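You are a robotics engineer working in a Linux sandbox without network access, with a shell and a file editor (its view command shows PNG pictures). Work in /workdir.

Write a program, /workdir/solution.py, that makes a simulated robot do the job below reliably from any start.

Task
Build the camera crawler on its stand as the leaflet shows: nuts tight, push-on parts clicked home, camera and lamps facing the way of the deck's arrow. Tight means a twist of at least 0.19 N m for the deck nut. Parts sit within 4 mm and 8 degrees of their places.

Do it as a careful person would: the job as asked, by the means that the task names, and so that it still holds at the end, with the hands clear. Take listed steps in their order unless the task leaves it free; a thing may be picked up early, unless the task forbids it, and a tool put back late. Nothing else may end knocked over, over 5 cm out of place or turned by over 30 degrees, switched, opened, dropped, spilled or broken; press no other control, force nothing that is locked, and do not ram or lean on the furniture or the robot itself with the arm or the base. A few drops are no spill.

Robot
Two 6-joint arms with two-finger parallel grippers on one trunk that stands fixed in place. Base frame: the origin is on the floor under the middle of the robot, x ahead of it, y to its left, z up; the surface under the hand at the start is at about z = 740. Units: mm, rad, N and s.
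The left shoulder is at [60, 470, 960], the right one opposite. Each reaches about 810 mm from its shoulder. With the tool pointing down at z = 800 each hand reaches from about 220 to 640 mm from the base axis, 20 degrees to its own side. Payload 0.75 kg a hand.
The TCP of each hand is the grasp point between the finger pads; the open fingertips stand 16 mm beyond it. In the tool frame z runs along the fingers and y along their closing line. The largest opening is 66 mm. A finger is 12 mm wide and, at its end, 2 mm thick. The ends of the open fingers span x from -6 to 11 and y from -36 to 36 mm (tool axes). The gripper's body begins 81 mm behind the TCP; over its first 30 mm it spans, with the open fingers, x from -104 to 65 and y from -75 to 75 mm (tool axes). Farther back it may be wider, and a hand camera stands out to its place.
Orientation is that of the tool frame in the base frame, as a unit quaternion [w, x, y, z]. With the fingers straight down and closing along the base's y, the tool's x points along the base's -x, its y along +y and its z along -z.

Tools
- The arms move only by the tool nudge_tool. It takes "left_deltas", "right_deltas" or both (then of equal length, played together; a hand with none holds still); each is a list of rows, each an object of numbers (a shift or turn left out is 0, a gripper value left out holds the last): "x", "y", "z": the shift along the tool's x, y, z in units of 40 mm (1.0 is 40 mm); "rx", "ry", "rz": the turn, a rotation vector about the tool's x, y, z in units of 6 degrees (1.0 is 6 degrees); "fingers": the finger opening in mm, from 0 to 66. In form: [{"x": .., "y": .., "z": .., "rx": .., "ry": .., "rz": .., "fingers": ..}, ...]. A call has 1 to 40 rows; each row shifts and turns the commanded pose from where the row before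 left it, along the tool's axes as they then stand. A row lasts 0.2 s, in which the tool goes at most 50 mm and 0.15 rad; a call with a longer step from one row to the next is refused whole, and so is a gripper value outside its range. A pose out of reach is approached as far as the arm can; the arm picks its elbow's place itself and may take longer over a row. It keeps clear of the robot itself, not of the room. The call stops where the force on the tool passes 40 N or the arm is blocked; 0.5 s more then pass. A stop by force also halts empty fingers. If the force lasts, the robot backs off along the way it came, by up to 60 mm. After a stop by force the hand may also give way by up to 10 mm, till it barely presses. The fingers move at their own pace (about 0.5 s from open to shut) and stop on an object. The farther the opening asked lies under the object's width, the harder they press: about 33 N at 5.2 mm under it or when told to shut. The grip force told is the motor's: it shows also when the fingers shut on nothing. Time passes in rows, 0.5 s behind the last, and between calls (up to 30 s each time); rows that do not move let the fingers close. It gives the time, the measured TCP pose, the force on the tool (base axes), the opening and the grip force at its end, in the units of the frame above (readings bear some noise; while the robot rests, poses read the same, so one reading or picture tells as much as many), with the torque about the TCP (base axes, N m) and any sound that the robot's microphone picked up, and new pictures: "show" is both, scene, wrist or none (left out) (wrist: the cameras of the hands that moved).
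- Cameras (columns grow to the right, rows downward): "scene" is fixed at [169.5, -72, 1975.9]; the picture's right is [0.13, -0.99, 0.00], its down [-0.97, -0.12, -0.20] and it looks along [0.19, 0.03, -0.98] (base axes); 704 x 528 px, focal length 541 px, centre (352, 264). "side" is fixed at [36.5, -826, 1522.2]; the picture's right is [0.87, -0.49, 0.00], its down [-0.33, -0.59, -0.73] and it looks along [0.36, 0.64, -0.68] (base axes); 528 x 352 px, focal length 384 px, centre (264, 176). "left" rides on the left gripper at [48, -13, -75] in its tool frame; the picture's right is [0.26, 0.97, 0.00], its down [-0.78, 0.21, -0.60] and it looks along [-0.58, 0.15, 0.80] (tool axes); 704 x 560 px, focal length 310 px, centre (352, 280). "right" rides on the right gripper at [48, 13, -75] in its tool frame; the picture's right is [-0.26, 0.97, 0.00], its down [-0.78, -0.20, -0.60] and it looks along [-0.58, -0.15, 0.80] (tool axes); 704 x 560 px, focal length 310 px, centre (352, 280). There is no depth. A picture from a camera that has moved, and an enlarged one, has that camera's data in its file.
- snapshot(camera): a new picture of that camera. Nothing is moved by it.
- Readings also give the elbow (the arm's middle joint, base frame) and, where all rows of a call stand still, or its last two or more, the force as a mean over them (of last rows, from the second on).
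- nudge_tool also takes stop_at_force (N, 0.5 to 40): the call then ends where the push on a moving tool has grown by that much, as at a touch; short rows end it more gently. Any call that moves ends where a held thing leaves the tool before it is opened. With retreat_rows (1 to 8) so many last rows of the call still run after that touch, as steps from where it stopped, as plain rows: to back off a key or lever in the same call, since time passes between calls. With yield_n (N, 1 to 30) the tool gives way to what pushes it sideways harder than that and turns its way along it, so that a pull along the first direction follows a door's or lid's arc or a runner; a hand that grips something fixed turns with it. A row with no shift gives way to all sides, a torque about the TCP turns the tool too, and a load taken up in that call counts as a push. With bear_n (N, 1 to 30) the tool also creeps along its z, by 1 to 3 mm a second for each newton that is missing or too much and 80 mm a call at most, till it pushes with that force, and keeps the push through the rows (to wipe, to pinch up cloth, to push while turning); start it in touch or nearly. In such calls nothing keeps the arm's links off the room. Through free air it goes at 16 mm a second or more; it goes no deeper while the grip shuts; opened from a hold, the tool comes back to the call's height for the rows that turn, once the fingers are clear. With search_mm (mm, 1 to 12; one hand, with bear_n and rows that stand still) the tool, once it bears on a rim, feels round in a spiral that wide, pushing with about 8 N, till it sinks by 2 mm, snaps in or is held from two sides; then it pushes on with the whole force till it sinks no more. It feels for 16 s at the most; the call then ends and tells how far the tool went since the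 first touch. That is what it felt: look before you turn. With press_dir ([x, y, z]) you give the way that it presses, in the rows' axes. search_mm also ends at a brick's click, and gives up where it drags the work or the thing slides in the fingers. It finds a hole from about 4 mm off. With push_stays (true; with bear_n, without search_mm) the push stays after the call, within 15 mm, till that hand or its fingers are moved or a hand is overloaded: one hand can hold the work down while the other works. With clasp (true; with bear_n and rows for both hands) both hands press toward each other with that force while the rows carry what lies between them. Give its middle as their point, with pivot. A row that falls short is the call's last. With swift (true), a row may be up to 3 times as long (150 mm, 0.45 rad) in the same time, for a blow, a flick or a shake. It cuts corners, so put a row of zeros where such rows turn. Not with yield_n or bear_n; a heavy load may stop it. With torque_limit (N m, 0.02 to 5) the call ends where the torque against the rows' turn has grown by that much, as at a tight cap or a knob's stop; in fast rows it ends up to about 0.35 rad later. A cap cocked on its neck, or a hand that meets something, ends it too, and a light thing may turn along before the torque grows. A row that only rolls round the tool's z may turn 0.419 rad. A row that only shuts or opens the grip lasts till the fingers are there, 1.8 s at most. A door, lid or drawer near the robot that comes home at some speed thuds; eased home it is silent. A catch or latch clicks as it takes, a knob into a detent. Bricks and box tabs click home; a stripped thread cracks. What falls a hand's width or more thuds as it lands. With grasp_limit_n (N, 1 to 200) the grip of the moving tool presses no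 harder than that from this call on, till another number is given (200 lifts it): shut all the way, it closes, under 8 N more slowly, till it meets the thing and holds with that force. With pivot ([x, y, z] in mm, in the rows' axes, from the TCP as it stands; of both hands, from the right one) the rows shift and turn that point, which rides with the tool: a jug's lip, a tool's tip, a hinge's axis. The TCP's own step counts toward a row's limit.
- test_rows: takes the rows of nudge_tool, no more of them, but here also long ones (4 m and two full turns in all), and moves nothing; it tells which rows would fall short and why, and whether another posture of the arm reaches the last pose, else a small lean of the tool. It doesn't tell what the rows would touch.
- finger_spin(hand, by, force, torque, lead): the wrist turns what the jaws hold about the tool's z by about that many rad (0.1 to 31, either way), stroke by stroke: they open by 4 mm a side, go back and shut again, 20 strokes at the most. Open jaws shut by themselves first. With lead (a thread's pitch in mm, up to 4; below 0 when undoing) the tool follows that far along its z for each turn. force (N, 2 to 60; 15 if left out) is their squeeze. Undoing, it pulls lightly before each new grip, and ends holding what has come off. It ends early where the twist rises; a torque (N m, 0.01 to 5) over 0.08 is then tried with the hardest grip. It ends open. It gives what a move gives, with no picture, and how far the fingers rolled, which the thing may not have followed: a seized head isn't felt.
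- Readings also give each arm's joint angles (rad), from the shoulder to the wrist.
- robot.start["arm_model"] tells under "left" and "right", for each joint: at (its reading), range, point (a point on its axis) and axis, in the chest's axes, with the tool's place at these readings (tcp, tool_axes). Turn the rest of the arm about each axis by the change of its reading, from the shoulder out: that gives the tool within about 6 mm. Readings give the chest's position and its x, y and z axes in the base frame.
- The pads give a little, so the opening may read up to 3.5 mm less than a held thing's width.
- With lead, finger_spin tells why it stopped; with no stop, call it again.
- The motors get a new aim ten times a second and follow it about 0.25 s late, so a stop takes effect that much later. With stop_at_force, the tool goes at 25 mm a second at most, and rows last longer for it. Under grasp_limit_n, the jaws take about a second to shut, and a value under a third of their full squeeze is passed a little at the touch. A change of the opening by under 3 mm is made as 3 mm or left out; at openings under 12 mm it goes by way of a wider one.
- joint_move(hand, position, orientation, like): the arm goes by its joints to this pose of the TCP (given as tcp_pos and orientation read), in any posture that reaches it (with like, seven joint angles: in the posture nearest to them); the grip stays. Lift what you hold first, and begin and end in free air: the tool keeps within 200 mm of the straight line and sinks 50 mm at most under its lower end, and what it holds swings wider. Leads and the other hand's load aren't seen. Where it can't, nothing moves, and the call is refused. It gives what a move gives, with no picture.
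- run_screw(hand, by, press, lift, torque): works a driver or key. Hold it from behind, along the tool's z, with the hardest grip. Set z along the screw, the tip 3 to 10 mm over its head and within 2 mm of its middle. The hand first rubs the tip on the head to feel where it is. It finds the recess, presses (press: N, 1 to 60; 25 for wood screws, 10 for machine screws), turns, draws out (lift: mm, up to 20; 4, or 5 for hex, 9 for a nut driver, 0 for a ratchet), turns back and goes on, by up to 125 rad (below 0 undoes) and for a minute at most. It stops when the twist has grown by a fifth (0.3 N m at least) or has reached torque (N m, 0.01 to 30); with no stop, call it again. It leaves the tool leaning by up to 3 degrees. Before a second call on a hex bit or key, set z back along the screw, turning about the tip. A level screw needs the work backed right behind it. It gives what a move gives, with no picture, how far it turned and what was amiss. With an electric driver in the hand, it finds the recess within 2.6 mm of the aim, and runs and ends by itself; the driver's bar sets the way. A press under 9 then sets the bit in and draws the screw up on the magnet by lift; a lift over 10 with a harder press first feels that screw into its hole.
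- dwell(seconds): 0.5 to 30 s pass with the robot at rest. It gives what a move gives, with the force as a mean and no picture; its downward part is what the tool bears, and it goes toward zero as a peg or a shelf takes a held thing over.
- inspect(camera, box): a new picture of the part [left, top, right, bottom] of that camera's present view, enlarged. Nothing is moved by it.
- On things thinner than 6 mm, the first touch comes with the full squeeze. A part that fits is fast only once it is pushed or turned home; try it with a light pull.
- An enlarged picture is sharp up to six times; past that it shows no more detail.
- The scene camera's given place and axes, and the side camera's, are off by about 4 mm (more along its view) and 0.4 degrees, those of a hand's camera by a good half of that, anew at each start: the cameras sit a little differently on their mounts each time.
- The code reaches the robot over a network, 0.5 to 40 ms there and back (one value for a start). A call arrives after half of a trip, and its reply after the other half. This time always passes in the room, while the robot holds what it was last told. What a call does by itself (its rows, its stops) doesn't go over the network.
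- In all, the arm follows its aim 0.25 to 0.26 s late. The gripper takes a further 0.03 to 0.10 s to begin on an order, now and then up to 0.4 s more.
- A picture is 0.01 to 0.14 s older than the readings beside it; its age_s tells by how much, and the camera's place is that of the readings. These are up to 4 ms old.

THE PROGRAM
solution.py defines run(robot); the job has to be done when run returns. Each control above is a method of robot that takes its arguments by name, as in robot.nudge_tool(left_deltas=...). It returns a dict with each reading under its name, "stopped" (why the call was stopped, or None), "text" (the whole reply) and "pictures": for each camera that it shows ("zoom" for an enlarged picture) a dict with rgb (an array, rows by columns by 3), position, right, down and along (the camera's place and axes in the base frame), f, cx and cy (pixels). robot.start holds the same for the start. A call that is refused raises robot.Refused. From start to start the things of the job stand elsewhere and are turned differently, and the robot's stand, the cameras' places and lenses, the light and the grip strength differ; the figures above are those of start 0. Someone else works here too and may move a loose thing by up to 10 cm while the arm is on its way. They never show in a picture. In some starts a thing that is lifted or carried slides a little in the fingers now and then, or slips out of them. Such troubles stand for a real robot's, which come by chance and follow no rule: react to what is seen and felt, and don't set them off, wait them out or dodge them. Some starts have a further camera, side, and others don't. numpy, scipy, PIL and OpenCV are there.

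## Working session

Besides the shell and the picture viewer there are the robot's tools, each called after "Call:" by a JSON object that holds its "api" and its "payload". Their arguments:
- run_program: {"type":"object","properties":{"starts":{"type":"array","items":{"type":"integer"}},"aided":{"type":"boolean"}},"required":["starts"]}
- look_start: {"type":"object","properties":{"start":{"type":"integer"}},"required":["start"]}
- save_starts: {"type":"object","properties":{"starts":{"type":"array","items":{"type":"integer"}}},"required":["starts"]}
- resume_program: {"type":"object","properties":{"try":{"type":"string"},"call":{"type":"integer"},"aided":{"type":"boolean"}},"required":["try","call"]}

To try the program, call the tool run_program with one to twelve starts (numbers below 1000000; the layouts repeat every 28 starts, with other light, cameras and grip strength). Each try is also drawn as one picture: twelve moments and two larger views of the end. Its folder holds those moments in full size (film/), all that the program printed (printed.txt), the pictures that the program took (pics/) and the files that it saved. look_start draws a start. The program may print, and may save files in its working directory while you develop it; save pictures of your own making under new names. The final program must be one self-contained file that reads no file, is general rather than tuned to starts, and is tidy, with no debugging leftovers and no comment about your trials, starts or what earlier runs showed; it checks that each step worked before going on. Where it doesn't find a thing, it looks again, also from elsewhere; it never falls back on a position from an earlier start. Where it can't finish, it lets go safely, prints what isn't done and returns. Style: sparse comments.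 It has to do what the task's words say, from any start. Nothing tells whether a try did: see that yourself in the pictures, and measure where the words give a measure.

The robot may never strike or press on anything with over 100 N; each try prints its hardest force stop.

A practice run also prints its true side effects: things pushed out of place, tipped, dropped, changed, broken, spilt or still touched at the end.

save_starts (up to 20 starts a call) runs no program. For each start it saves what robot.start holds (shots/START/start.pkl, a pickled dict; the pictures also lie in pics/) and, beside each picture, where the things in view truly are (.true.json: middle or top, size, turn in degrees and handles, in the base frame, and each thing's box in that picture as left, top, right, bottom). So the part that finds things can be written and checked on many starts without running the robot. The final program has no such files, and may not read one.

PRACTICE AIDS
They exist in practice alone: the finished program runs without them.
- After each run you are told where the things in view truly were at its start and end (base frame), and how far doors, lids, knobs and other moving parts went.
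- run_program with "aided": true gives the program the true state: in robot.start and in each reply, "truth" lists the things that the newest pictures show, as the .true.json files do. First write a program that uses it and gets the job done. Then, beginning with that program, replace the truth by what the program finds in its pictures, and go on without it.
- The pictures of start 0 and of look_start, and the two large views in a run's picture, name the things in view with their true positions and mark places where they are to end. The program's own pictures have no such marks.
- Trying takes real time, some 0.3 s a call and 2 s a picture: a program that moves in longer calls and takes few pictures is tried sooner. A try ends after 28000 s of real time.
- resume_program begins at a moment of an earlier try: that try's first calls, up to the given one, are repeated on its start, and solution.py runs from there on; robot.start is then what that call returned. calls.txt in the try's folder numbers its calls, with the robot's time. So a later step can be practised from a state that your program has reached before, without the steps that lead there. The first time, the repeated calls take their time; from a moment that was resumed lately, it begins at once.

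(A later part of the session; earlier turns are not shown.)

```bash
cd /workdir/dev; cat p6_find.py p7_plan.py
```

```text
# ---------------------------------------------------------------- finding things

AREA_LO, AREA_HI = np.array([190, -720]), np.array([900, 940])
HUE = np.array([0.1, 0.17, 0.15, 0.09, 0.05, 0.13, 0.055, 0.05, 0.09, 0.04, 0.07])
LIGHT = np.array([(70, 190), (35, 140), (45, 200), (50, 170), (45, 135), (60, 185), (75, 195), (32, 105), (8, 66),
                  (178, 255), (60, 255)])


def relief(shape, T):
    """The corner cell and the heights of the shape's top on a 1 mm grid."""
    corners = apply(T, shape.corners.reshape(-1, 3))
    lo, hi = np.floor(corners.min(0)[:2]).astype(int), np.ceil(corners.max(0)[:2]).astype(int) + 1
    heights = np.full(hi - lo, TABLE, np.float32)
    for s, box_corners in zip(shape.solids, corners.reshape(-1, 8, 3)):
        a, b = np.floor(box_corners.min(0)[:2]).astype(int), np.ceil(box_corners.max(0)[:2]).astype(int) + 1
        x, y = np.mgrid[a[0]:b[0], a[1]:b[1]]
        eye, down = apply(inv(T), np.stack([x, y, np.full(x.shape, 2000)], -1)), -T[2, :3]
        slope = s.planes[:, :3] @ down + 1e-9
        t = -(eye @ s.planes[:, :3].T + s.planes[:, 3]) / slope
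        enter, leave = t[..., slope < 0].max(-1, initial=0), t[..., slope > 0].min(-1, initial=1e6)
        if s.axis:
            w = unit(s.axis[1] - s.axis[0])
            o, e = np.cross(eye - s.axis[0], w), np.cross(down, w) + 1e-6
            disc = (o @ e) ** 2 - e @ e * ((o * o).sum(-1) - s.radius ** 2)
            root = np.sqrt(np.maximum(disc, 0))
            enter, leave = np.maximum(enter, (-o @ e - root) / (e @ e)), np.minimum(leave, (root - o @ e) / (e @ e))
        patch = heights[a[0] - lo[0]:b[0] - lo[0], a[1] - lo[1]:b[1] - lo[1]]
        np.maximum(patch, np.where(enter < leave, 2000 - enter, 0), out=patch)
    return lo, heights


class Terrain:
    """The heights of things on the table, on a 1 mm grid."""

    def __init__(self, things):
        self.heights = np.full(AREA_HI - AREA_LO, TABLE, np.float32)
        self.wider = {0: self.heights}
        for thing in things:
            if thing.relief is None or not np.allclose(thing.relief[0], thing.T, atol=2e-3):
                thing.relief = thing.T, *relief(thing.shape, thing.T)
            corner, heights = thing.relief[1] - AREA_LO, thing.relief[2]
            a, b = np.maximum(corner, 0), np.minimum(corner + heights.shape, self.heights.shape)
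            if (b > a).all():
                patch, (i, j), (k, m) = self.heights[a[0]:b[0], a[1]:b[1]], a - corner, b - corner
                np.maximum(patch, heights[i:k, j:m], out=patch)

    def under(self, points, margin=0):
        if margin not in self.wider:
            disc = cv2.getStructuringElement(cv2.MORPH_ELLIPSE, (2 * margin + 1,) * 2)
            self.wider[margin] = cv2.dilate(self.heights, disc)
        return lookup(self.wider[margin], points)

    def room(self, points, margin=0):
        """How high the lowest of the points stands over what lies within the margin of it."""
        return (points[..., 2] - self.under(points, margin)).min(-1)


def lookup(grid, points):
    cell = np.clip((points[..., :2] - AREA_LO + 0.5).astype(int), 0, np.array(grid.shape) - 1)
    return grid[cell[..., 0], cell[..., 1]]


def paint_odds(rgb):
    """For each pixel, the log odds of each paint against the bare ground, and how much it looks like the table."""
    rgb = rgb.astype(np.float32)
    hue, light = tint(rgb), np.log(rgb.mean(-1) + 1)

    def like(centre, width, lo, hi, glare=0.0):
        centre = centre * np.clip(hue @ centre / (centre @ centre), 1 - glare, 1)[..., None]
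        off = ((hue - centre) ** 2).sum(-1) / width ** 2 + (light - np.clip(light, np.log(lo), np.log(hi))) ** 2 / 0.01
        return (1 + off / 6) ** -4

    table = like(tint(TABLE_GREY), 0.035, 112, 176)
    likes = [like(TINTS[p], HUE[p], *LIGHT[p], 0.35 * (p <= GREEN)) for p in range(len(HUE))]
    ground = table + likes[WOOD] + 0.25 * like(tint(TABLE_GREY), 0.04, 80, 120)
    odds = [np.log((a + 0.04) / ((table if p == WOOD else ground) + 0.04)) for p, a in enumerate(likes)]
    odds[METAL] = np.maximum(odds[METAL], 0.2)
    return np.clip(np.dstack(odds), -2, 2.5).astype(np.float32), table


def marked(view, kind, T, others=()):
    """From -1 to 1: whether the kind's mark shows where this pose puts it; 0 where the view can't tell."""
    if kind not in MARKS:
        return 0.0
    normal, inside, beside, _ = MARKS[kind]
    facing = unit(apply(inv(T), view.T[:3, 3]) - inside.mean(0)) @ normal
    colours = []
    for points in (inside, beside):
        c = apply(inv(view.T) @ T, points + normal)
        seen = view.shows(apply(T, points), 2) & (cast([(kind.shape, T), *others], view.T, c / c[:, 2:])[0] > c[:, 2] - 2)
        if facing < 0.12 or seen.mean() < 0.3:
            return 0.0
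        colours.append(view.sample(view.pixels(apply(T, points[seen]))).mean(0) + 15)
    contrast = np.log(colours[0][0] / colours[1][0]) * (1 if kind in (BATTERY, RECEIVER) else -1)
    if kind is LAMP:
        contrast = 1.5 * (0.38 - tint(colours[0])[1])
    return float(np.clip(contrast / 0.16 - 1, -1, 1) * min(1, facing / 0.35))


def lookalikes(kind, T):
    return [T] + [T @ S for S in (MARKS[kind].lookalikes if kind in MARKS else ())]


Find = namedtuple("Find", "merit T")


class Finder:
    """Finds things in a white-balanced view, given those that are known already."""

    def __init__(self, view, known):
        self.view, self.known = view, []
        self.small = view.shrunk(1.8 / view.grain(view.on_level(view.size / 2, TABLE)))
        self.odds, table = paint_odds(self.small.rgb)
        v, u = np.indices(table.shape) + 0.5
        ground = self.small.on_level(np.dstack([u, v]), TABLE)[..., :2]
        self.bare = ((table > 0.12) & ((ground > AREA_LO) & (ground < AREA_HI)).all(-1)).astype(np.uint8)
        labels, stats = cv2.connectedComponentsWithStats(cv2.morphologyEx(self.bare, cv2.MORPH_OPEN, np.ones((5, 5))))[1:3]
        large = (stats[:, 4] > 0.15 * stats[1:, 4].max(initial=1))[labels] & (labels > 0)
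        self.top = np.zeros_like(self.bare)
        if large.any():
            cv2.fillConvexPoly(self.top, cv2.convexHull(cv2.findNonZero(large.astype(np.uint8))), 1)
        self.open = cv2.dilate(self.top, np.ones((25, 25))) > 0
        self.rims = cv2.erode(self.top, np.ones((5, 5))) == 0
        self.odds[self.rims] *= np.where(np.arange(len(HUE)) < WOOD, 0.5, 0).astype(np.float32)
        blue = cv2.morphologyEx((self.odds[..., BLUE] > np.where(self.rims, 0.8, 1.6)).astype(np.uint8), cv2.MORPH_CLOSE, np.ones((7, 7)))
        for contour in cv2.findContours(blue, cv2.RETR_EXTERNAL, cv2.CHAIN_APPROX_SIMPLE)[0]:
            if cv2.contourArea(contour) * 1.8 ** 2 > 6500:
                cloth = cv2.dilate(cv2.fillConvexPoly(0 * blue, cv2.convexHull(contour), 1), np.ones((7, 7))) > 0
                self.open[cloth] = self.top[cloth] = 0
        for thing in known:
            self.accept(thing)

    def accept(self, thing):
        self.known.append(thing)
        covered = (self.small.render([(thing.shape, thing.T)]) != ANY).astype(np.uint8)
        if thing.kind in (RACK, BOARD):
            self.odds[covered > 0, WOOD] = 0
            line = outline(self.small, thing.shape, thing.T)
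            u, v = self.small.pixels(apply(thing.T, line.points)).astype(int).T
            covered[:] = 0
            covered[v, u] = 1
        else:
            self.open &= cv2.dilate(covered, np.ones((3, 3))) == 0
        self.rims |= cv2.dilate(covered, np.ones((5, 5))) > 0

    def seeds(self, kind, most):
        """The likeliest pixels for that kind, by its key paint or else by contrast."""
        grey = np.log(self.small.rgb.mean(2, dtype=np.float32) + 10)
        if kind is NUT:
            signal = np.abs(grey - cv2.GaussianBlur(grey, (0, 0), 3)) * ~self.rims
        else:
            signal = np.maximum(self.odds[..., kind.key], 0)
        size = {WHEEL: 7, CAMERA: 5, BAR: 3, ANTENNA: 3}.get(kind, kind.shape.reach / 6)
        signal = cv2.GaussianBlur(signal * self.open, (0, 0), size)
        found, first = [], signal.max()
        while len(found) < most and signal.max() > 0.25 * first:
            found.append(cv2.minMaxLoc(signal)[3])
            cv2.circle(signal, found[-1], int(3.2 * size), 0, -1)
        return np.array(found).reshape(-1, 2) + 0.5

    def support(self, kind, T):
        """From 0 to 1: how well the paints are where this pose puts them."""
        paints = self.small.render([(kind.shape, T)])
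        v, u = np.nonzero(paints != ANY)
        return float((self.odds[v, u, paints[v, u]] * self.open[v, u]).sum()) * self.small.grain(T[:3, 3]) ** 2

    def guesses(self, kind, seed):
        """Poses near the seed, best first, from matching the kind's silhouettes in paint."""
        reach, middle = kind.shape.reach, self.small.on_level(seed, TABLE + 15)
        k = max(1, round(min(reach / 16, 9) / self.small.grain(middle)))
        r = int(1.15 * reach / self.small.grain(middle) / k) + 1
        paints = np.unique(kind.shape.paint)
        corner = seed.astype(int) - 2 * r * k
        v, u = (np.clip(corner[i] + np.arange(4 * r * k), 0, self.small.size[i] - 1) for i in (1, 0))
        window = self.odds[np.ix_(v, u, paints)] * self.open[np.ix_(v, u)][..., None]
        window = window.reshape(4 * r, k, 4 * r, k, -1).mean((1, 3))
        lens = View(np.zeros((2 * r, 2 * r, 3)), self.small.f / k, *((self.small.centre - corner) / k - r), self.small.T)
        yaws = range(-24, 25, 6) if kind in FIXTURES else range(0, 360, 15)
        found = []
        for n, rest in enumerate(kind.rests):
            ground = self.small.on_level(seed, TABLE + 4 + apply(rest, kind.shape.middle)[2]) * (1, 1, 0) + (0, 0, TABLE + 4)
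            tried = []
            for yaw in yaws:
                T = frame(ground) @ turn(EZ, yaw) @ rest
                if tried and (np.abs((T @ kind.twins)[:, None, :3, :3] - tried).max((2, 3)) < 0.02).any():
                    continue
                tried.append(T[:3, :3])
                mask = (lens.render([(kind.shape, T)])[..., None] == paints).astype(np.float32)
                _, best, _, at = cv2.minMaxLoc(cv2.matchTemplate(window, mask, cv2.TM_CCORR))
                c = apply(T, kind.shape.middle)
                found.append(Find(best * (1 - 0.01 * n), frame(lens.on_level(lens.pixels(c) + at - r, c[2]) - c) @ T))
        return sorted(found, key=lambda f: -f.merit)

    def lay(self, kind, T, terrain):
        """The pose slid along the line of sight till it lies on the terrain."""
        for _ in range(2):
            sight, points = apply(T, kind.shape.middle) - self.view.T[:3, 3], apply(T, kind.shape.skin)
            sunk = np.sort(terrain.under(points) - points[:, 2])[-4] if kind not in FIXTURES else TABLE - T[2, 3]
            T = frame(sight * sunk / sight[2]) @ T
        return T

    def refine(self, kind, T, mm):
        others = [(t.shape, t.T) for t in self.known if t.kind not in FIXTURES and norm(t.middle - T[:3, 3]) < 250]
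        flat = kind in (*FIXTURES, STAND)
        prior = spread((15, 15, 0.1), (0.05, 0.05, 8)) if flat else spread((10, 10, 2), 3 if kind is NUT else 9)
        return seek(self.view.shrunk(kind.shape.reach / 150 / self.view.grain(T[:3, 3])), kind.shape, T, prior, others, mm,
                    (-5, 0, 5) if kind in (STAND, CHASSIS, DECK) else (0,))

    def shortlist(self, kind, count, thorough):
        """Rough poses that are worth fitting."""
        if kind is NUT:
            places = [frame(self.small.on_level(seed, TABLE + 20) - (0, 0, 20)) for seed in self.seeds(kind, count + 4)]
            ways = [kind.rests[0], kind.rests[2]] + [S @ kind.rests[1] for S in spins(20) if thorough]
            return [T @ way for T in places for way in ways]
        seeds = self.seeds(kind, count + (kind is RACK if kind in FIXTURES else 3 + 3 * thorough))
        if kind is RACK:
            seeds = sorted(seeds, key=lambda seed: self.small.on_level(seed, TABLE)[1])[:1]
        pools = [self.guesses(kind, seed) for seed in seeds]
        poses = []
        for pool in pools:
            picked = []
            for merit, T in pool:
                if merit < max(0.75 * pool[0].merit, 0.35 * max(p[0].merit for p in pools)) or len(picked) > len(kind.rests):
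                    break
                if all(norm(gap(kind.twin_near(T, S), S) * (1, 1, 1, 50, 50, 50)) > 20 for S in picked):
                    picked.append(T)
            poses += picked
        return poses

    def take(self, kind, count, poses, mm, lenient=False):
        """Fit the poses and accept up to count of them."""
        pool, things = [], []
        for T in poses:
            F = self.refine(kind, T, mm)
            least = (0.12 if kind in FIXTURES else 0.58 if kind is NUT else 0.3) * (0.7 if lenient else 1)
            if F.score > least:
                merit = (F.score - 0.8 * least) * F.count * (1 if kind is NUT else self.support(kind, F.T))
                pool += [Find(merit * (1 + 0.45 * marked(self.view, kind, S)), S) for S in lookalikes(kind, F.T)]
        for merit, T in sorted(pool, key=lambda f: -f.merit):
            thing = Thing(kind, T)
            uv = self.small.pixels(apply(T, kind.shape.skin)).clip(0, self.small.size - 1).astype(int)
            if len(things) < count and merit > 0.3 * max(f.merit for f in pool) > 0 and (kind in FIXTURES or self.open[uv[:, 1], uv[:, 0]].mean() > 0.5):
                things.append(thing)
                thing.merit = merit
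                self.accept(thing)
        return things

    def find(self, kind, count):
        """Up to count new things of that kind."""
        fixtures = [t for t in self.known if t.kind in FIXTURES]
        places = [t.T @ T for t in fixtures if t.kind is RACK for T in RACK_PLACES.get(kind, ())]
        places = [T for T in places if all(t.kind is not kind or norm(t.T[:3, 3] - T[:3, 3]) > 15 for t in self.known)]
        things = self.take(kind, count, places, 5)
        terrain = Terrain(fixtures)
        for thorough in (False, False, True):
            if len(things) < count:
                poses = [self.lay(kind, T, terrain) for T in self.shortlist(kind, count - len(things), thorough)]
                things += self.take(kind, count - len(things), poses, 10 + kind.shape.reach / 15, thorough)
        return things


# ---------------------------------------------------------------- planning

RELAY = 7.0
Seat = namedtuple("Seat", "step kind base place depth")
SEATS = [Seat(2, CHASSIS, STAND, shift(z=45.5), 10.5),
         *(Seat(3, WHEEL, CHASSIS, shift(i * 78, j * 25, 24.3) @ turn(EZ, 90 - 90 * j), 15.7) for i in BOTH for j in BOTH),
         *(Seat(4, BUMPER, CHASSIS, shift(i * 113, 0, 8), 15.5) for i in BOTH),
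         Seat(4, BATTERY, CHASSIS, shift(z=25.7), 11.6),
         Seat(5, DECK, CHASSIS, shift(z=42), 18),
         *(Seat(6, NUT, DECK, shift(i * 50, 0, 4), 14) for i in BOTH),
         Seat(7, CAMERA, DECK, shift(z=4), 18),
         Seat(7, RECEIVER, DECK, shift(-83, 0, 16), 6),
         *(Seat(8, LAMP, DECK, shift(82, j * 30, 4), 11) for j in BOTH),
         *(Seat(9, ANTENNA, DECK, shift(-86, j * 38, 4), 11.5) for j in BOTH),
         *(Seat(10, BAR, DECK, shift(0, j * 40, 4), 11.2) for j in BOTH)]
HELD_ABOVE = {BUMPER: 9.0, NUT: 4.0}


def block_points(xs, ys, zs, pitch):
    axes = [np.linspace(a, b, 2 + int(abs(b - a) / pitch)) for a, b in (xs, ys, zs)]
    points = np.array(list(itertools.product(*axes)))
    return points[((points == points.min(0)) | (points == points.max(0))).any(1)]


BODY = np.vstack([block_points((-28, 28), (-76, 76), (-112, -81), 14), block_points((28, 66), (-30, 30), (-115, -62), 14),
                  block_points((-106, -55), (-26, 26), (-153, -92), 14), block_points((-40, 40), (-40, 40), (-235, -112), 22)])


@lru_cache
def finger_points(opening):
    points = []
    for back in (0, 3, 6, 10, 14, 19, 25, 32, 40, 50, 60, 72, 84, 96):
        xs = np.linspace(max(-1.6 - 0.37 * back, -27), min(9 + 0.2 * back, 23) + 10 * (55 < back < 75), 4 + back // 14)
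        ys = np.linspace(min(0.09 * back, 5), min(1.6 + 0.47 * back, 28), 2 + back // 25)
        points += [(x, s * (opening / 2 + y), 16.5 - back) for x in xs for y in ys for s in BOTH]
    return np.array(points)


def spread_out(poses, points):
    return points @ np.swapaxes(poses[..., :3, :3], -1, -2) + poses[..., None, :3, 3]


def crowding(terrain, tools, opening):
    """The cost of how near the gripper comes to the terrain in these poses; infinite where it touches."""
    fingers, body = spread_out(tools, finger_points(round(opening))), spread_out(tools, BODY)
    cost = np.where((terrain.room(fingers, 1) > 1.2) & (terrain.room(body, 9) > 4), 0.0, np.inf)
    return cost + 2.0 * (terrain.room(fingers, 3) < 1.2) + 0.6 * (terrain.room(fingers, 6) < 1.2) + (terrain.room(body, 18) < 12)


def strain(arm, tools, lift=0.0):
    """The cost of the arm's posture for these poses; infinite where it can't take them, or can't rise so far from them."""
    q = inverse(arm.side, tools) - arm.offsets
    bend, wrist = q[..., 2] - ELBOW_BEND, q[..., 4]
    tilt = np.arccos(np.clip(-tools[..., 2, 2], -1, 1))
    cost = 2.2 * tilt ** 2 + 30 * np.maximum(0.6 - bend, 0) ** 2 + 25 * np.maximum(0.6 - wrist, 0) ** 2 + 0.02 * q[..., 5] ** 2
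    able = (bend > 0.3) & (bend < 2.6) & (wrist > 0.3) & (wrist < 2.05) & (np.abs(q[..., 3]) < 2) & (np.abs(q[..., 5]) < 2.92)
    if lift:
        q = inverse(arm.side, shift(z=lift) @ tools) - arm.offsets
        able &= (q[..., 2] - ELBOW_BEND > 0.22) & (q[..., 4] > 0.22) & (np.abs(q[..., 5]) < 3)
    return np.where(able, cost, np.inf)


def raised(arm, T, height):
    """The pose lifted, and drawn in or stood up as far as the arm then needs."""
    T = shift(z=height) @ T
    out = unit((T[:3, 3] - shoulder(arm.side)) * (1, 1, 0))
    for _ in range(60):
        q = inverse(arm.side, T) - arm.offsets
        if not q[2] - ELBOW_BEND > 0.28:
            T = frame(-4 * out) @ T
        elif q[4] < 0.28 or abs(q[3]) > 2.1:
            T = moved(T, np.r_[0, 0, 0, np.cross(EZ, out) * 0.04])
        else:
            break
    return T


def open_for(width):
    """The openings to come at a thing with, the better one first."""
    return [min(WIDEST, width + spare) for spare in (12, 6)]


@lru_cache(maxsize=None)
def grip_fits(kind, index, up):
    """Whether the open gripper clears the thing itself in this grip and on the way up from it."""
    T, width = kind.grips[index], kind.widths[index]
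    points = apply(T, np.vstack([finger_points(round(open_for(width)[0])), finger_points(round(width + 3)), BODY]))
    points = np.vstack([points + h * unit(up) for h in ((0, 8, 18, 30, 50) if any(up) else (0,))])
    points = points[np.linalg.norm(points - kind.shape.middle, axis=1) < kind.shape.reach + 3]
    return bool(len(points) == 0 or kind.shape.distance(points).min() > 0.9)


def way_up(tool):
    """The way out of a grip: upward, square to the closing line."""
    return unit(EZ - tool[2, 1] * tool[:3, 1])


Option = namedtuple("Option", "place arm grip part tool cost")


class Options:
    """The ways in which the arms could hold a thing at some places, with costs that are checked when needed."""

    def __init__(self, arms, kind, places, terrain, lift=30, upright=False):
        self.arms, self.kind, self.terrain = arms, kind, terrain
        parts = (np.array(places)[:, None] @ kind.twins).reshape(-1, 4, 4)
        rise = np.einsum("pi,gij->pgj", parts[:, 2, :3], kind.grips[:, :3, :3])
        fits = np.array([grip_fits(kind, g, (0, 0, 0)) for g in range(len(kind.grips))])
        p, g = np.nonzero((rise[..., 2] < (-0.99 if upright else 0.1)) & (np.abs(rise[..., 1]) < 0.62) & fits)
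        tools = parts[p] @ kind.grips[g]
        corners = np.array([(x, y, z) for xs, ys, z in (((-1.6, 9), (-12, 12), 16.5), ((-28, 66), (-30, 30), -62),
                                                        ((-106, 28), (-30, 30), -92)) for x, y in grid(xs, ys)])
        above = (tools[:, 2, :3] @ corners.T + tools[:, 2, 3:]).min(1, initial=1e9) > TABLE + 1.5
        p, g, tools = p[above], g[above], tools[above]
        costs = np.array([strain(arm, tools, lift) for arm in arms]) + 6 * tools[:, 2, 1] ** 2 + kind.grip_costs[g]
        self.arm, k = np.nonzero(np.isfinite(costs))
        self.place, self.grip, self.part, self.tool = p[k] // len(kind.twins), g[k], parts[p[k]], tools[k]
        self.cost, self.checked = costs[self.arm, k], np.zeros(len(k), bool)
        self.hold = self.arm * len(kind.grips) + self.grip

    def check(self, i):
        """Add the cost of crowding to that option, once; tells whether it rose."""
        if self.checked[i]:
            return False
        tool, width = self.tool[i], self.kind.widths[self.grip[i]]
        extra = min(spare + crowding(self.terrain, np.array([tool, frame(30 * way_up(tool)) @ tool]), opening).max()
                    for opening, spare in zip(open_for(width), (0, 0.7)))
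        up = tuple(np.round(4 * way_up(tool) @ self.part[i, :3, :3]).astype(int))
        if np.isfinite(extra) and not grip_fits(self.kind, int(self.grip[i]), up):
            extra = np.inf
        self.cost[i] += extra
        self.checked[i] = True
        return extra > 0

    def __getitem__(self, i):
        return Option(self.place[i], self.arms[self.arm[i]], self.grip[i], self.part[i], self.tool[i], self.cost[i])


def least_by(group, count, costs):
    """For each group its least cost and the index that has it."""
    best, which = np.full(count, np.inf), np.zeros(count, int)
    np.minimum.at(best, group, costs)
    k = np.flatnonzero(costs == best[group])
    which[group[k]] = k
    return best, which


Route = namedtuple("Route", "cost pick put direct")


def best_route(start, goal, between=None, relays=(0,)):
    """The cheapest chain of grips from start to goal, by way of so many places between; gives its first leg."""
    holds = len(start.arms) * len(start.kind.grips)
    if between is None or not len(between.cost):
        relays = [n for n in relays if n == 0]
    while len(start.cost) and relays:
        levels, rests = [least_by(goal.hold, holds, goal.cost)], [None]
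        for _ in range(max(relays)):
            rests.append(least_by(between.place, between.place.max() + 1, between.cost + levels[-1][0][between.hold]))
            levels.append(least_by(between.hold, holds, RELAY + between.cost + rests[-1][0][between.place]))
        totals = np.array([start.cost + levels[n][0][start.hold] for n in relays])
        n, i = np.unravel_index(totals.argmin(), totals.shape)
        if not np.isfinite(totals[n, i]):
            break
        links, hold = [(start, i)], start.hold[i]
        for level in range(relays[n], 0, -1):
            down = levels[level][1][hold]
            up = rests[level][1][between.place[down]]
            links += [(between, down), (between, up)]
            hold = between.hold[up]
        links.append((goal, levels[0][1][hold]))
        if not any([options.check(k) for options, k in links]):
            return Route(totals[n, i], start[i], links[1][0][links[1][1]], relays[n] == 0)
    return None


def free_places(arms, kind, terrain, ground):
    """Poses on clear, level ground in which a thing of that kind can be put down."""
    radius = max(np.linalg.norm(apply(rest, kind.shape.skin)[:, :2], axis=1).max() for rest in kind.lays)
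    heights, spots = terrain.heights[::4, ::4], []
    for level in (TABLE, TABLE + 9):
        clear = 4 * cv2.distanceTransform(((np.abs(heights - level) < 1) & ground[::4, ::4]).astype(np.uint8), cv2.DIST_L2, 5)
        spots += [(*(AREA_LO + (4 * i, 4 * j)), level, clear[i, j]) for i, j in np.argwhere(clear > radius + 8)
                  if i % 3 == j % 3 == 0]
    if not spots:
        return []
    spots = np.array(spots)
    far = np.array([np.linalg.norm(spots[:, :2] - shoulder(arm.side)[:2], axis=1) for arm in arms])
    tight = 2.5 * np.maximum(radius + 45 - spots[:, 3], 0)
    picked = []
    for cost, count in ((far.max(0), 5), *((np.abs(d - 470) + 0.15 * far.max(0), 2) for d in far)):
        cost = cost + tight
        for _ in range(count):
            picked.append(spots[cost.argmin(), :3])
            cost[np.linalg.norm(spots[:, :2] - picked[-1][:2], axis=1) < 50] += 1000
    ways = []
    for way in (S @ rest for rest in kind.lays for S in spins(30)):
        if not ways or np.abs((way @ kind.twins)[:, None, :3, :3] - np.array(ways)[:, :3, :3]).max((2, 3)).min() > 0.02:
            ways.append(way)
    return [frame(spot) @ way for spot in picked for way in ways]


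def clear_path(arm, terrain, goal, opening):
    """Joint waypoints to the goal pose that keep the hand and its load off the terrain."""
    points = np.vstack([finger_points(round(max(opening, arm.width)))[::3], BODY])
    if arm.load:
        points = np.vstack([points, apply(arm.hold, arm.load.shape.skin[::3])])

    def room(a, b):
        n = 2 + int(np.abs((b - a) * (550, 500, 450, 250, 250, 120)).max() / 12)
        return terrain.room(spread_out(np.array([forward(arm.side, q) for q in np.linspace(a, b, n)]), points), 18).min()

    start, end, best = arm.pose, arm.solve(goal), (-np.inf, None)
    for level in (0, 830, 870, 910, 950, 1000, 1060, 1130):
        ups = [inverse(arm.side, raised(arm, T, h)) if h > 8 else q
               for T, q in ((start, arm.q), (goal, end)) for h in [level - T[2, 3]]]
        if not np.isnan(ups).any():
            path = [ups[0]] * (ups[0] is not arm.q and level - start[2, 3] > 8) + [ups[1]] * (level - goal[2, 3] > 8) + [end]
            best = max(best, (room(*ups), path), key=lambda b: b[0])
            if best[0] > 22:
                break
    if best[0] < -5:
        raise Trouble("there is no clear path")
    return best[1]
```

```bash
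cd /workdir/dev; cat lib.py util.py exp0.py mk.sh t17.py t17.sh; ls ../runs ../start0/pics ../shots | head -100
```

```text
from util import *
import time,pickle,sys
def use(*ps):
    for p in ps: f=glob.glob(f'/workdir/dev/p{p}_*.py')[0]; exec(compile(open(f).read(),f,'exec'),globals())
use(*sorted(os.path.basename(f)[1] for f in glob.glob('/workdir/dev/p[1-9]_*.py')))
NAME={'work stand':STAND,'crawler chassis':CHASSIS,'crawler deck':DECK,'drive wheel unit':WHEEL,'battery pack':BATTERY,'crawler bumper':BUMPER,'radio receiver':RECEIVER,'mast camera':CAMERA,'deck nut':NUT,'roll bar':BAR}
def scene(s):
    d=sorted(glob.glob(f'/workdir/runs/*_start{s}/truth.json'))[0][:-11]; w=load(d+'/pics/002_scene.png'); g=white_balance(View.of(w))
    tiles=[View.of(load(f)) for f in sorted(glob.glob(d+'/pics/*zoom.png'))]
    return mosaic(View.of(w,g),[t for t in tiles if abs(t.f/tiles[0].f-1)<.01]),json.load(open(d+'/truth.json'))
def pic(v): return dict(rgb=v.rgb,f=v.f,cx=v.centre[0],cy=v.centre[1],position=v.T[:3,3],right=v.T[:3,0],down=v.T[:3,1],along=v.T[:3,2])
def draw(view,shape,T,others=(),pad=14,size=300,text=None):
    line=outline(view,shape,T,others,3000); uv=view.pixels(apply(T,line.points))
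    if not len(uv): return np.zeros((10,10,3),np.uint8)
    lo=np.maximum(uv.min(0)-pad,0).astype(int); hi=np.minimum(uv.max(0)+pad,view.size).astype(int); k=size/max(hi-lo)
    im=cv2.resize(view.rgb[lo[1]:hi[1],lo[0]:hi[0]],None,fx=k,fy=k,interpolation=cv2.INTER_CUBIC)
    im=(255*(np.arange(256)/255)**0.8).astype(np.uint8)[im]
    for p in (uv-lo)*k-0.5: cv2.circle(im,tuple((p*16).astype(int)),10,(255,0,255),-1,cv2.LINE_AA,4)
    if text: cv2.putText(im,text,(2,12),0,.42,(0,0,255),1)
    return im
import json,glob,os,numpy as np,cv2
from PIL import Image
np.set_printoptions(precision=2, suppress=True, linewidth=200)
def load(png):
    c=json.load(open(png[:-4]+'.json'))
    for k in ('position','right','down','along'): c[k]=np.array(c[k],float)
    c['rgb']=np.array(Image.open(png).convert('RGB'))
    return c
def proj(c,P):
    d=np.asarray(P,float)-c['position']; z=d@c['along']
    return np.stack([c['cx']+c['f']*(d@c['right'])/z,c['cy']+c['f']*(d@c['down'])/z],-1)
def ortho(cs,x0=220,x1=820,y0=-640,y1=900,z=750,s=1.0):
    X,Y=np.meshgrid(np.arange(x1,x0,-s),np.arange(y1,y0,-s),indexing='ij')
    P=np.stack([X,Y,np.full_like(X,z)],-1)
    out=np.zeros(X.shape+(3,),np.uint8)
    for c in cs:
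        uv=(proj(c,P)-0.5).astype(np.float32); h,w=c['rgb'].shape[:2]
        m=(uv[...,0]>=0)&(uv[...,0]<=w-1)&(uv[...,1]>=0)&(uv[...,1]<=h-1)
        out[m]=cv2.remap(c['rgb'],uv[...,0],uv[...,1],cv2.INTER_LINEAR)[m]
    return out
def save(im,name='m'): Image.fromarray(im).save(f'/workdir/pics/{name}.png')
def tile(ims,cols):
    h=max(i.shape[0] for i in ims);w=max(i.shape[1] for i in ims)
    W=np.zeros((h*((len(ims)+cols-1)//cols),w*min(cols,len(ims)),3),np.uint8)
    for k,i in enumerate(ims): W[(k//cols)*h:(k//cols)*h+i.shape[0],(k%cols)*w:(k%cols)*w+i.shape[1]]=i
    return W
import pickle, json, time
np.set_printoptions(precision=2, suppress=True, linewidth=200)
def outward(h, p, tilt=0., spin=0.):
    az = np.arctan2(p[1] - shoulder(h)[1], p[0] - shoulder(h)[0])
    return frame(p, rot(EZ*az) @ rot(EY*(np.pi - tilt*DEG)) @ rot(EZ*spin*DEG))
def rpose(r, h):
    q = r[h + "_orientation"]; return frame(r[h + "_tcp_pos"], Rotation.from_quat([*q[1:], q[0]]).as_matrix())
class Rb:
    def __init__(s, robot):
        s.robot = robot; s.r = robot.start; s.cmd = {h: rpose(s.r, h) for h in SIDES}; s.log = []
    def rows(s, h, Ts):
        out = []
        for T in Ts: out.append(row_between(s.cmd[h], T)); s.cmd[h] = T
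        return out
    def send(s, h, rows, tag="", **kw):
        while rows:
            s.r = s.robot.nudge_tool(**{h + "_deltas": rows[:40]}, **kw); rows = rows[40:]
        s.log.append((tag, h, s.cmd[h], {k: v for k, v in s.r.items() if k not in ("truth", "text")}))
        return s.r
    def joints(s, h, q, fingers=None, hold=0, **kw):
        q0 = inverse(h, s.cmd[h]); n = 1
        while True:
            Ts = [forward(h, q0 + (q - q0) * i / n) for i in range(n + 1)]
            g = np.array([gap(a, b) for a, b in zip(Ts, Ts[1:])])
            if np.linalg.norm(g[:, :3], axis=1).max() < 45 and np.linalg.norm(g[:, 3:], axis=1).max() < 0.14: break
            n += 1
        rows = s.rows(h, Ts[1:] + Ts[-1:] * hold)
        if fingers is not None:
            for x in rows: x["fingers"] = fingers
        return s.send(h, rows, **kw)
    def go(s, h, T, **kw):
        q = inverse(h, T); assert np.isfinite(q).all(), T
        return s.joints(h, q, **kw)
    def park(s, hs=SIDES):
        for h in hs: s.go(h, outward(h, [70, SIDES[h] * 210., 1050]))
    def zoom(s, cam, P, size, c=None):
        v = View.of(c or s.robot.snapshot(camera=cam)["pictures"][cam])
        w = min(v.size[0], max(v.size[0] / 6, size / v.grain(P) * v.size[0] / v.size[1])); half = v.size / v.size[0] * w / 2
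        uv = np.clip(v.pixels(P), half, v.size - half)
        return s.robot.inspect(camera=cam, box=[float(x) for x in np.r_[uv - half, uv + half]])
    def dump(s): pickle.dump(s.log, open("log.pkl", "wb"))
#!/bin/bash
# mk.sh experiment.py : experiment script on top of the helper
cd /workdir/dev; cat p1_geom.py p2_vision.py p3_kin.py exp0.py $1 > ../solution.py
from lib import *
ims=[]; bad=[]
for s in map(int,sys.argv[2:]):
    v,tr=scene(s); t0=time.time(); f=Finder(v,[]); out=[]
    for k in KINDS:
        th=f.find(k,k.count)
        if len(th)<k.count: out.append(f'MISSING {k.name}')
    dt=time.time()-t0
    pickle.dump([(KINDS.index(t.kind),t.T) for t in f.known],open(f'/tmp/found{s}.pkl','wb'))
    m=[(t,min([x for x in f.known if x.kind is NAME[t['name']]] or f.known,key=lambda x:norm(x.middle-t['centre']))) for t in tr if any(x.kind is NAME[t['name']] for x in f.known)]
    off=np.median([x.middle-t['centre'] for t,x in m],0)*(1,1,0)
    for t,x in m:
        d=x.middle-t['centre']-off; tl=angle(x.T[:3,2],EZ)
        if norm(d)>10 or abs(tl-t['tilt'])>13: out.append(f"{x.kind.name} d{d.round()} tilt {tl:.0f}/{t['tilt']}"); bad.append(draw(v,x.shape,x.T if norm(d)<30 else frame(-d)@x.T,size=200,pad=25,text=f'{s} {x.merit:.0f} {norm(d):.0f}'))
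    ims+=[draw(v,x.shape,x.T,size=110,pad=5,text=f'{s}') for x in f.known if x.kind in (LAMP,)]
    print(s,f'{dt:.0f}s',off[:2].round(),out,flush=True)
pickle.dump((ims,bad),open(f'/tmp/ims{sys.argv[1]}.pkl','wb'))
export OMP_NUM_THREADS=1 OPENBLAS_NUM_THREADS=1
python3 t17.py a $(seq 0 13) > /tmp/a.txt 2>&1 & python3 t17.py b $(seq 14 27) > /tmp/b.txt 2>&1; wait; cat /tmp/a.txt /tmp/b.txt
python3 -c "
from util import *; import pickle
a,b=[pickle.load(open(f'/tmp/ims{x}.pkl','rb')) for x in 'ab']; save(tile(a[0]+b[0],12),'m2'); save(tile((a[1]+b[1])[:48],8))"
../runs:
003_start0
004_start0
004_start1
005_start10
005_start11
005_start12
005_start13
005_start2
005_start3
005_start4
005_start5
005_start6
005_start7
005_start8
005_start9
006_start0
007_start4
008_start4
009_start4
010_start4
010_start7
010_start9
011_start4
012_start4
013_start9
014_start14
014_start15
014_start16
014_start17
014_start18
014_start19
014_start20
014_start21
014_start22
014_start23
014_start24
014_start25
015_start26
015_start27

../shots:
0
1
10
11
12
13
14
15
16
17
18
19
2
20
21
22
23
24
25
26
27
28
29
3
30
31
32
33
34
35
36
37
38
39
4
5
6
7
8
9

../start0/pics:
000_left.json
000_left.png
000_right.json
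000_right.png
000_scene.json
000_scene.png
000_side.json
000_side.png
```

View /workdir/start0/pics/000_scene.png

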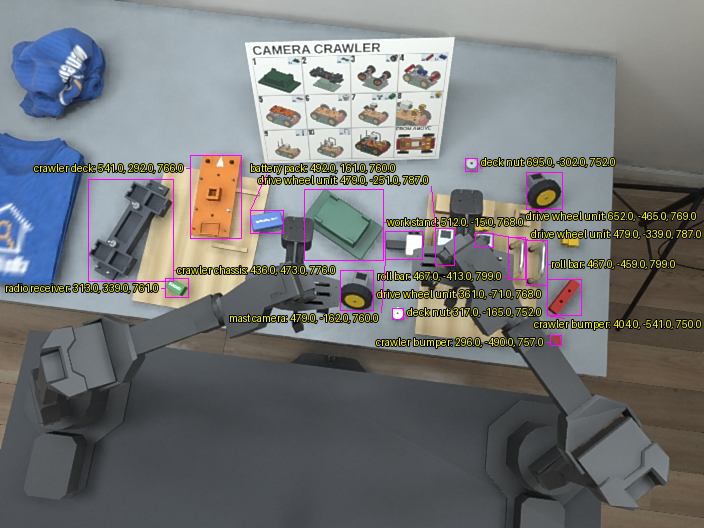

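```bash
cd /workdir; tail -40 runs/005_start2/solution.py; ls pics | head -80; ls runs/005_start2 runs/005_start2/pics | head -60; cat runs/013_start9/printed.txt | tail -20
```

```text
def Rz(a): return Rot.from_rotvec([0, 0, a]).as_matrix()
DOWN = np.diag([-1.0, 1, -1])
def pose(r, h): return np.array(r[h + "_tcp_pos"], float), q2R(r[h + "_orientation"])
def rows_to(p0, R0, p1, R1, step=45, turn=0.14, n=None):
    w = Rot.from_matrix(R0.T @ R1).as_rotvec()
    n = n or max(1, int(np.ceil(max(np.linalg.norm(p1 - p0) / step, np.linalg.norm(w) / turn))))
    out = []
    for i in range(n):
        R = R0 @ Rot.from_rotvec(w * i / n).as_matrix()
        d = R.T @ (p1 - p0) / n / 40; t = np.degrees(w / n) / 6
        out.append(dict(x=float(d[0]), y=float(d[1]), z=float(d[2]), rx=float(t[0]), ry=float(t[1]), rz=float(t[2])))
    return out
def show(r, h, tag=""):
    p, R = pose(r, h)
    print(tag, h, "t", r["clock"], p, np.degrees(Rot.from_matrix(R @ DOWN.T).as_rotvec()), "F", r[h + "_ft_force"], "q", r[h + "_joint angles"], r["stopped"])
def run(robot):
    r = robot.start
    t0=time.time()
    rows = {}
    for h, s in (("left", 1), ("right", -1)):
        p, R = pose(r, h)
        rows[h+"_deltas"] = rows_to(p, R, np.array([70, s*210., 1050]), Rz(-s*1.2) @ DOWN, n=14)
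    r = robot.nudge_tool(**rows)

    r = robot.snapshot(camera="scene")

    truth = r["truth"]
    json.dump(truth, open("truth.json", "w"))
    c = r["pictures"]["scene"]
    def px(P):
        d = np.array(P) - c["position"]
        return c["cx"] + c["f"] * d @ c["right"] / (d @ c["along"]), c["cy"] + c["f"] * d @ c["down"] / (d @ c["along"])
    uv = np.array([px([x, y, 750]) for x in (230, 800) for y in (-620, 880)])
    lo = np.maximum(uv.min(0), 0); hi = np.minimum(uv.max(0), [704, 528])
    w, hh = 704/3, 528/3
    nx, ny = int(np.ceil((hi[0]-lo[0])/w)), int(np.ceil((hi[1]-lo[1])/hh))
    for v in np.linspace(lo[1], hi[1]-hh, ny):
        for u in np.linspace(lo[0], hi[0]-w, nx):
            robot.inspect(camera="scene", box=[float(u), float(v), float(u+w), float(v+hh)])

lay0.png
lay1.png
lay2.png
lay3.png
lay4.png
lay5.png
lay6.png
leaf.png
m.png
m2.png
runs/005_start2:
calls.txt
film
film.png
pics
printed.txt
solution.py
truth.json

runs/005_start2/pics:
000_left.json
000_left.png
000_right.json
000_right.png
000_scene.json
000_scene.png
000_side.json
000_side.png
002_scene.json
002_scene.png
003_zoom.json
003_zoom.png
004_zoom.json
004_zoom.png
005_zoom.json
005_zoom.png
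006_zoom.json
006_zoom.png
007_zoom.json
007_zoom.png
008_zoom.json
008_zoom.png
009_zoom.json
009_zoom.png
010_zoom.json
010_zoom.png
011_zoom.json
011_zoom.png
[-2.6   2.2  -6.2   0.    0.01 -0.  ]
[486.9, 164.7, 802.6] [-2.5, 2.8, 11.3]
[486.5, 164.8, 802.8]
7.3 32.9
[483.4, 165.4, 803.1] [17.3, -9.8, -0.3] [0.09, 0.2, -0.51] 7.6
[471.9, 165.5, 803.2] [17.1, -10.6, 1.4] [0.04, 0.28, -0.41] 7.3
[461.5, 165.1, 803.2] [17.8, -11.5, -0.8] [0.06, 0.29, -0.39] 7.3
[449.9, 165.3, 803.3] [18.1, -10.9, -0.3] [0.03, 0.29, -0.35] 7.3
[438.5, 165.6, 803.5] [19.7, -11.3, -0.5] [0.08, 0.28, -0.35] 7.6
[427.3, 166.1, 803.2] [15.0, -10.1, 0.3] [-0.3, -0.03, -0.38] 7.3
[415.3, 166.1, 803.2] [17.8, -11.3, 0.2] [0.07, 0.22, -0.38] 7.6
[404.9, 166.9, 803.6] [18.3, -10.7, 0.2] [-0.07, 0.25, -0.45] 7.6
[393.8, 167.8, 803.6] [15.8, -7.9, 0.3] [-0.36, -0.04, -0.45] 7.6
[383.5, 168.3, 803.6] [18.7, -8.9, -1.3] [0.06, 0.16, -0.51] 7.6
```

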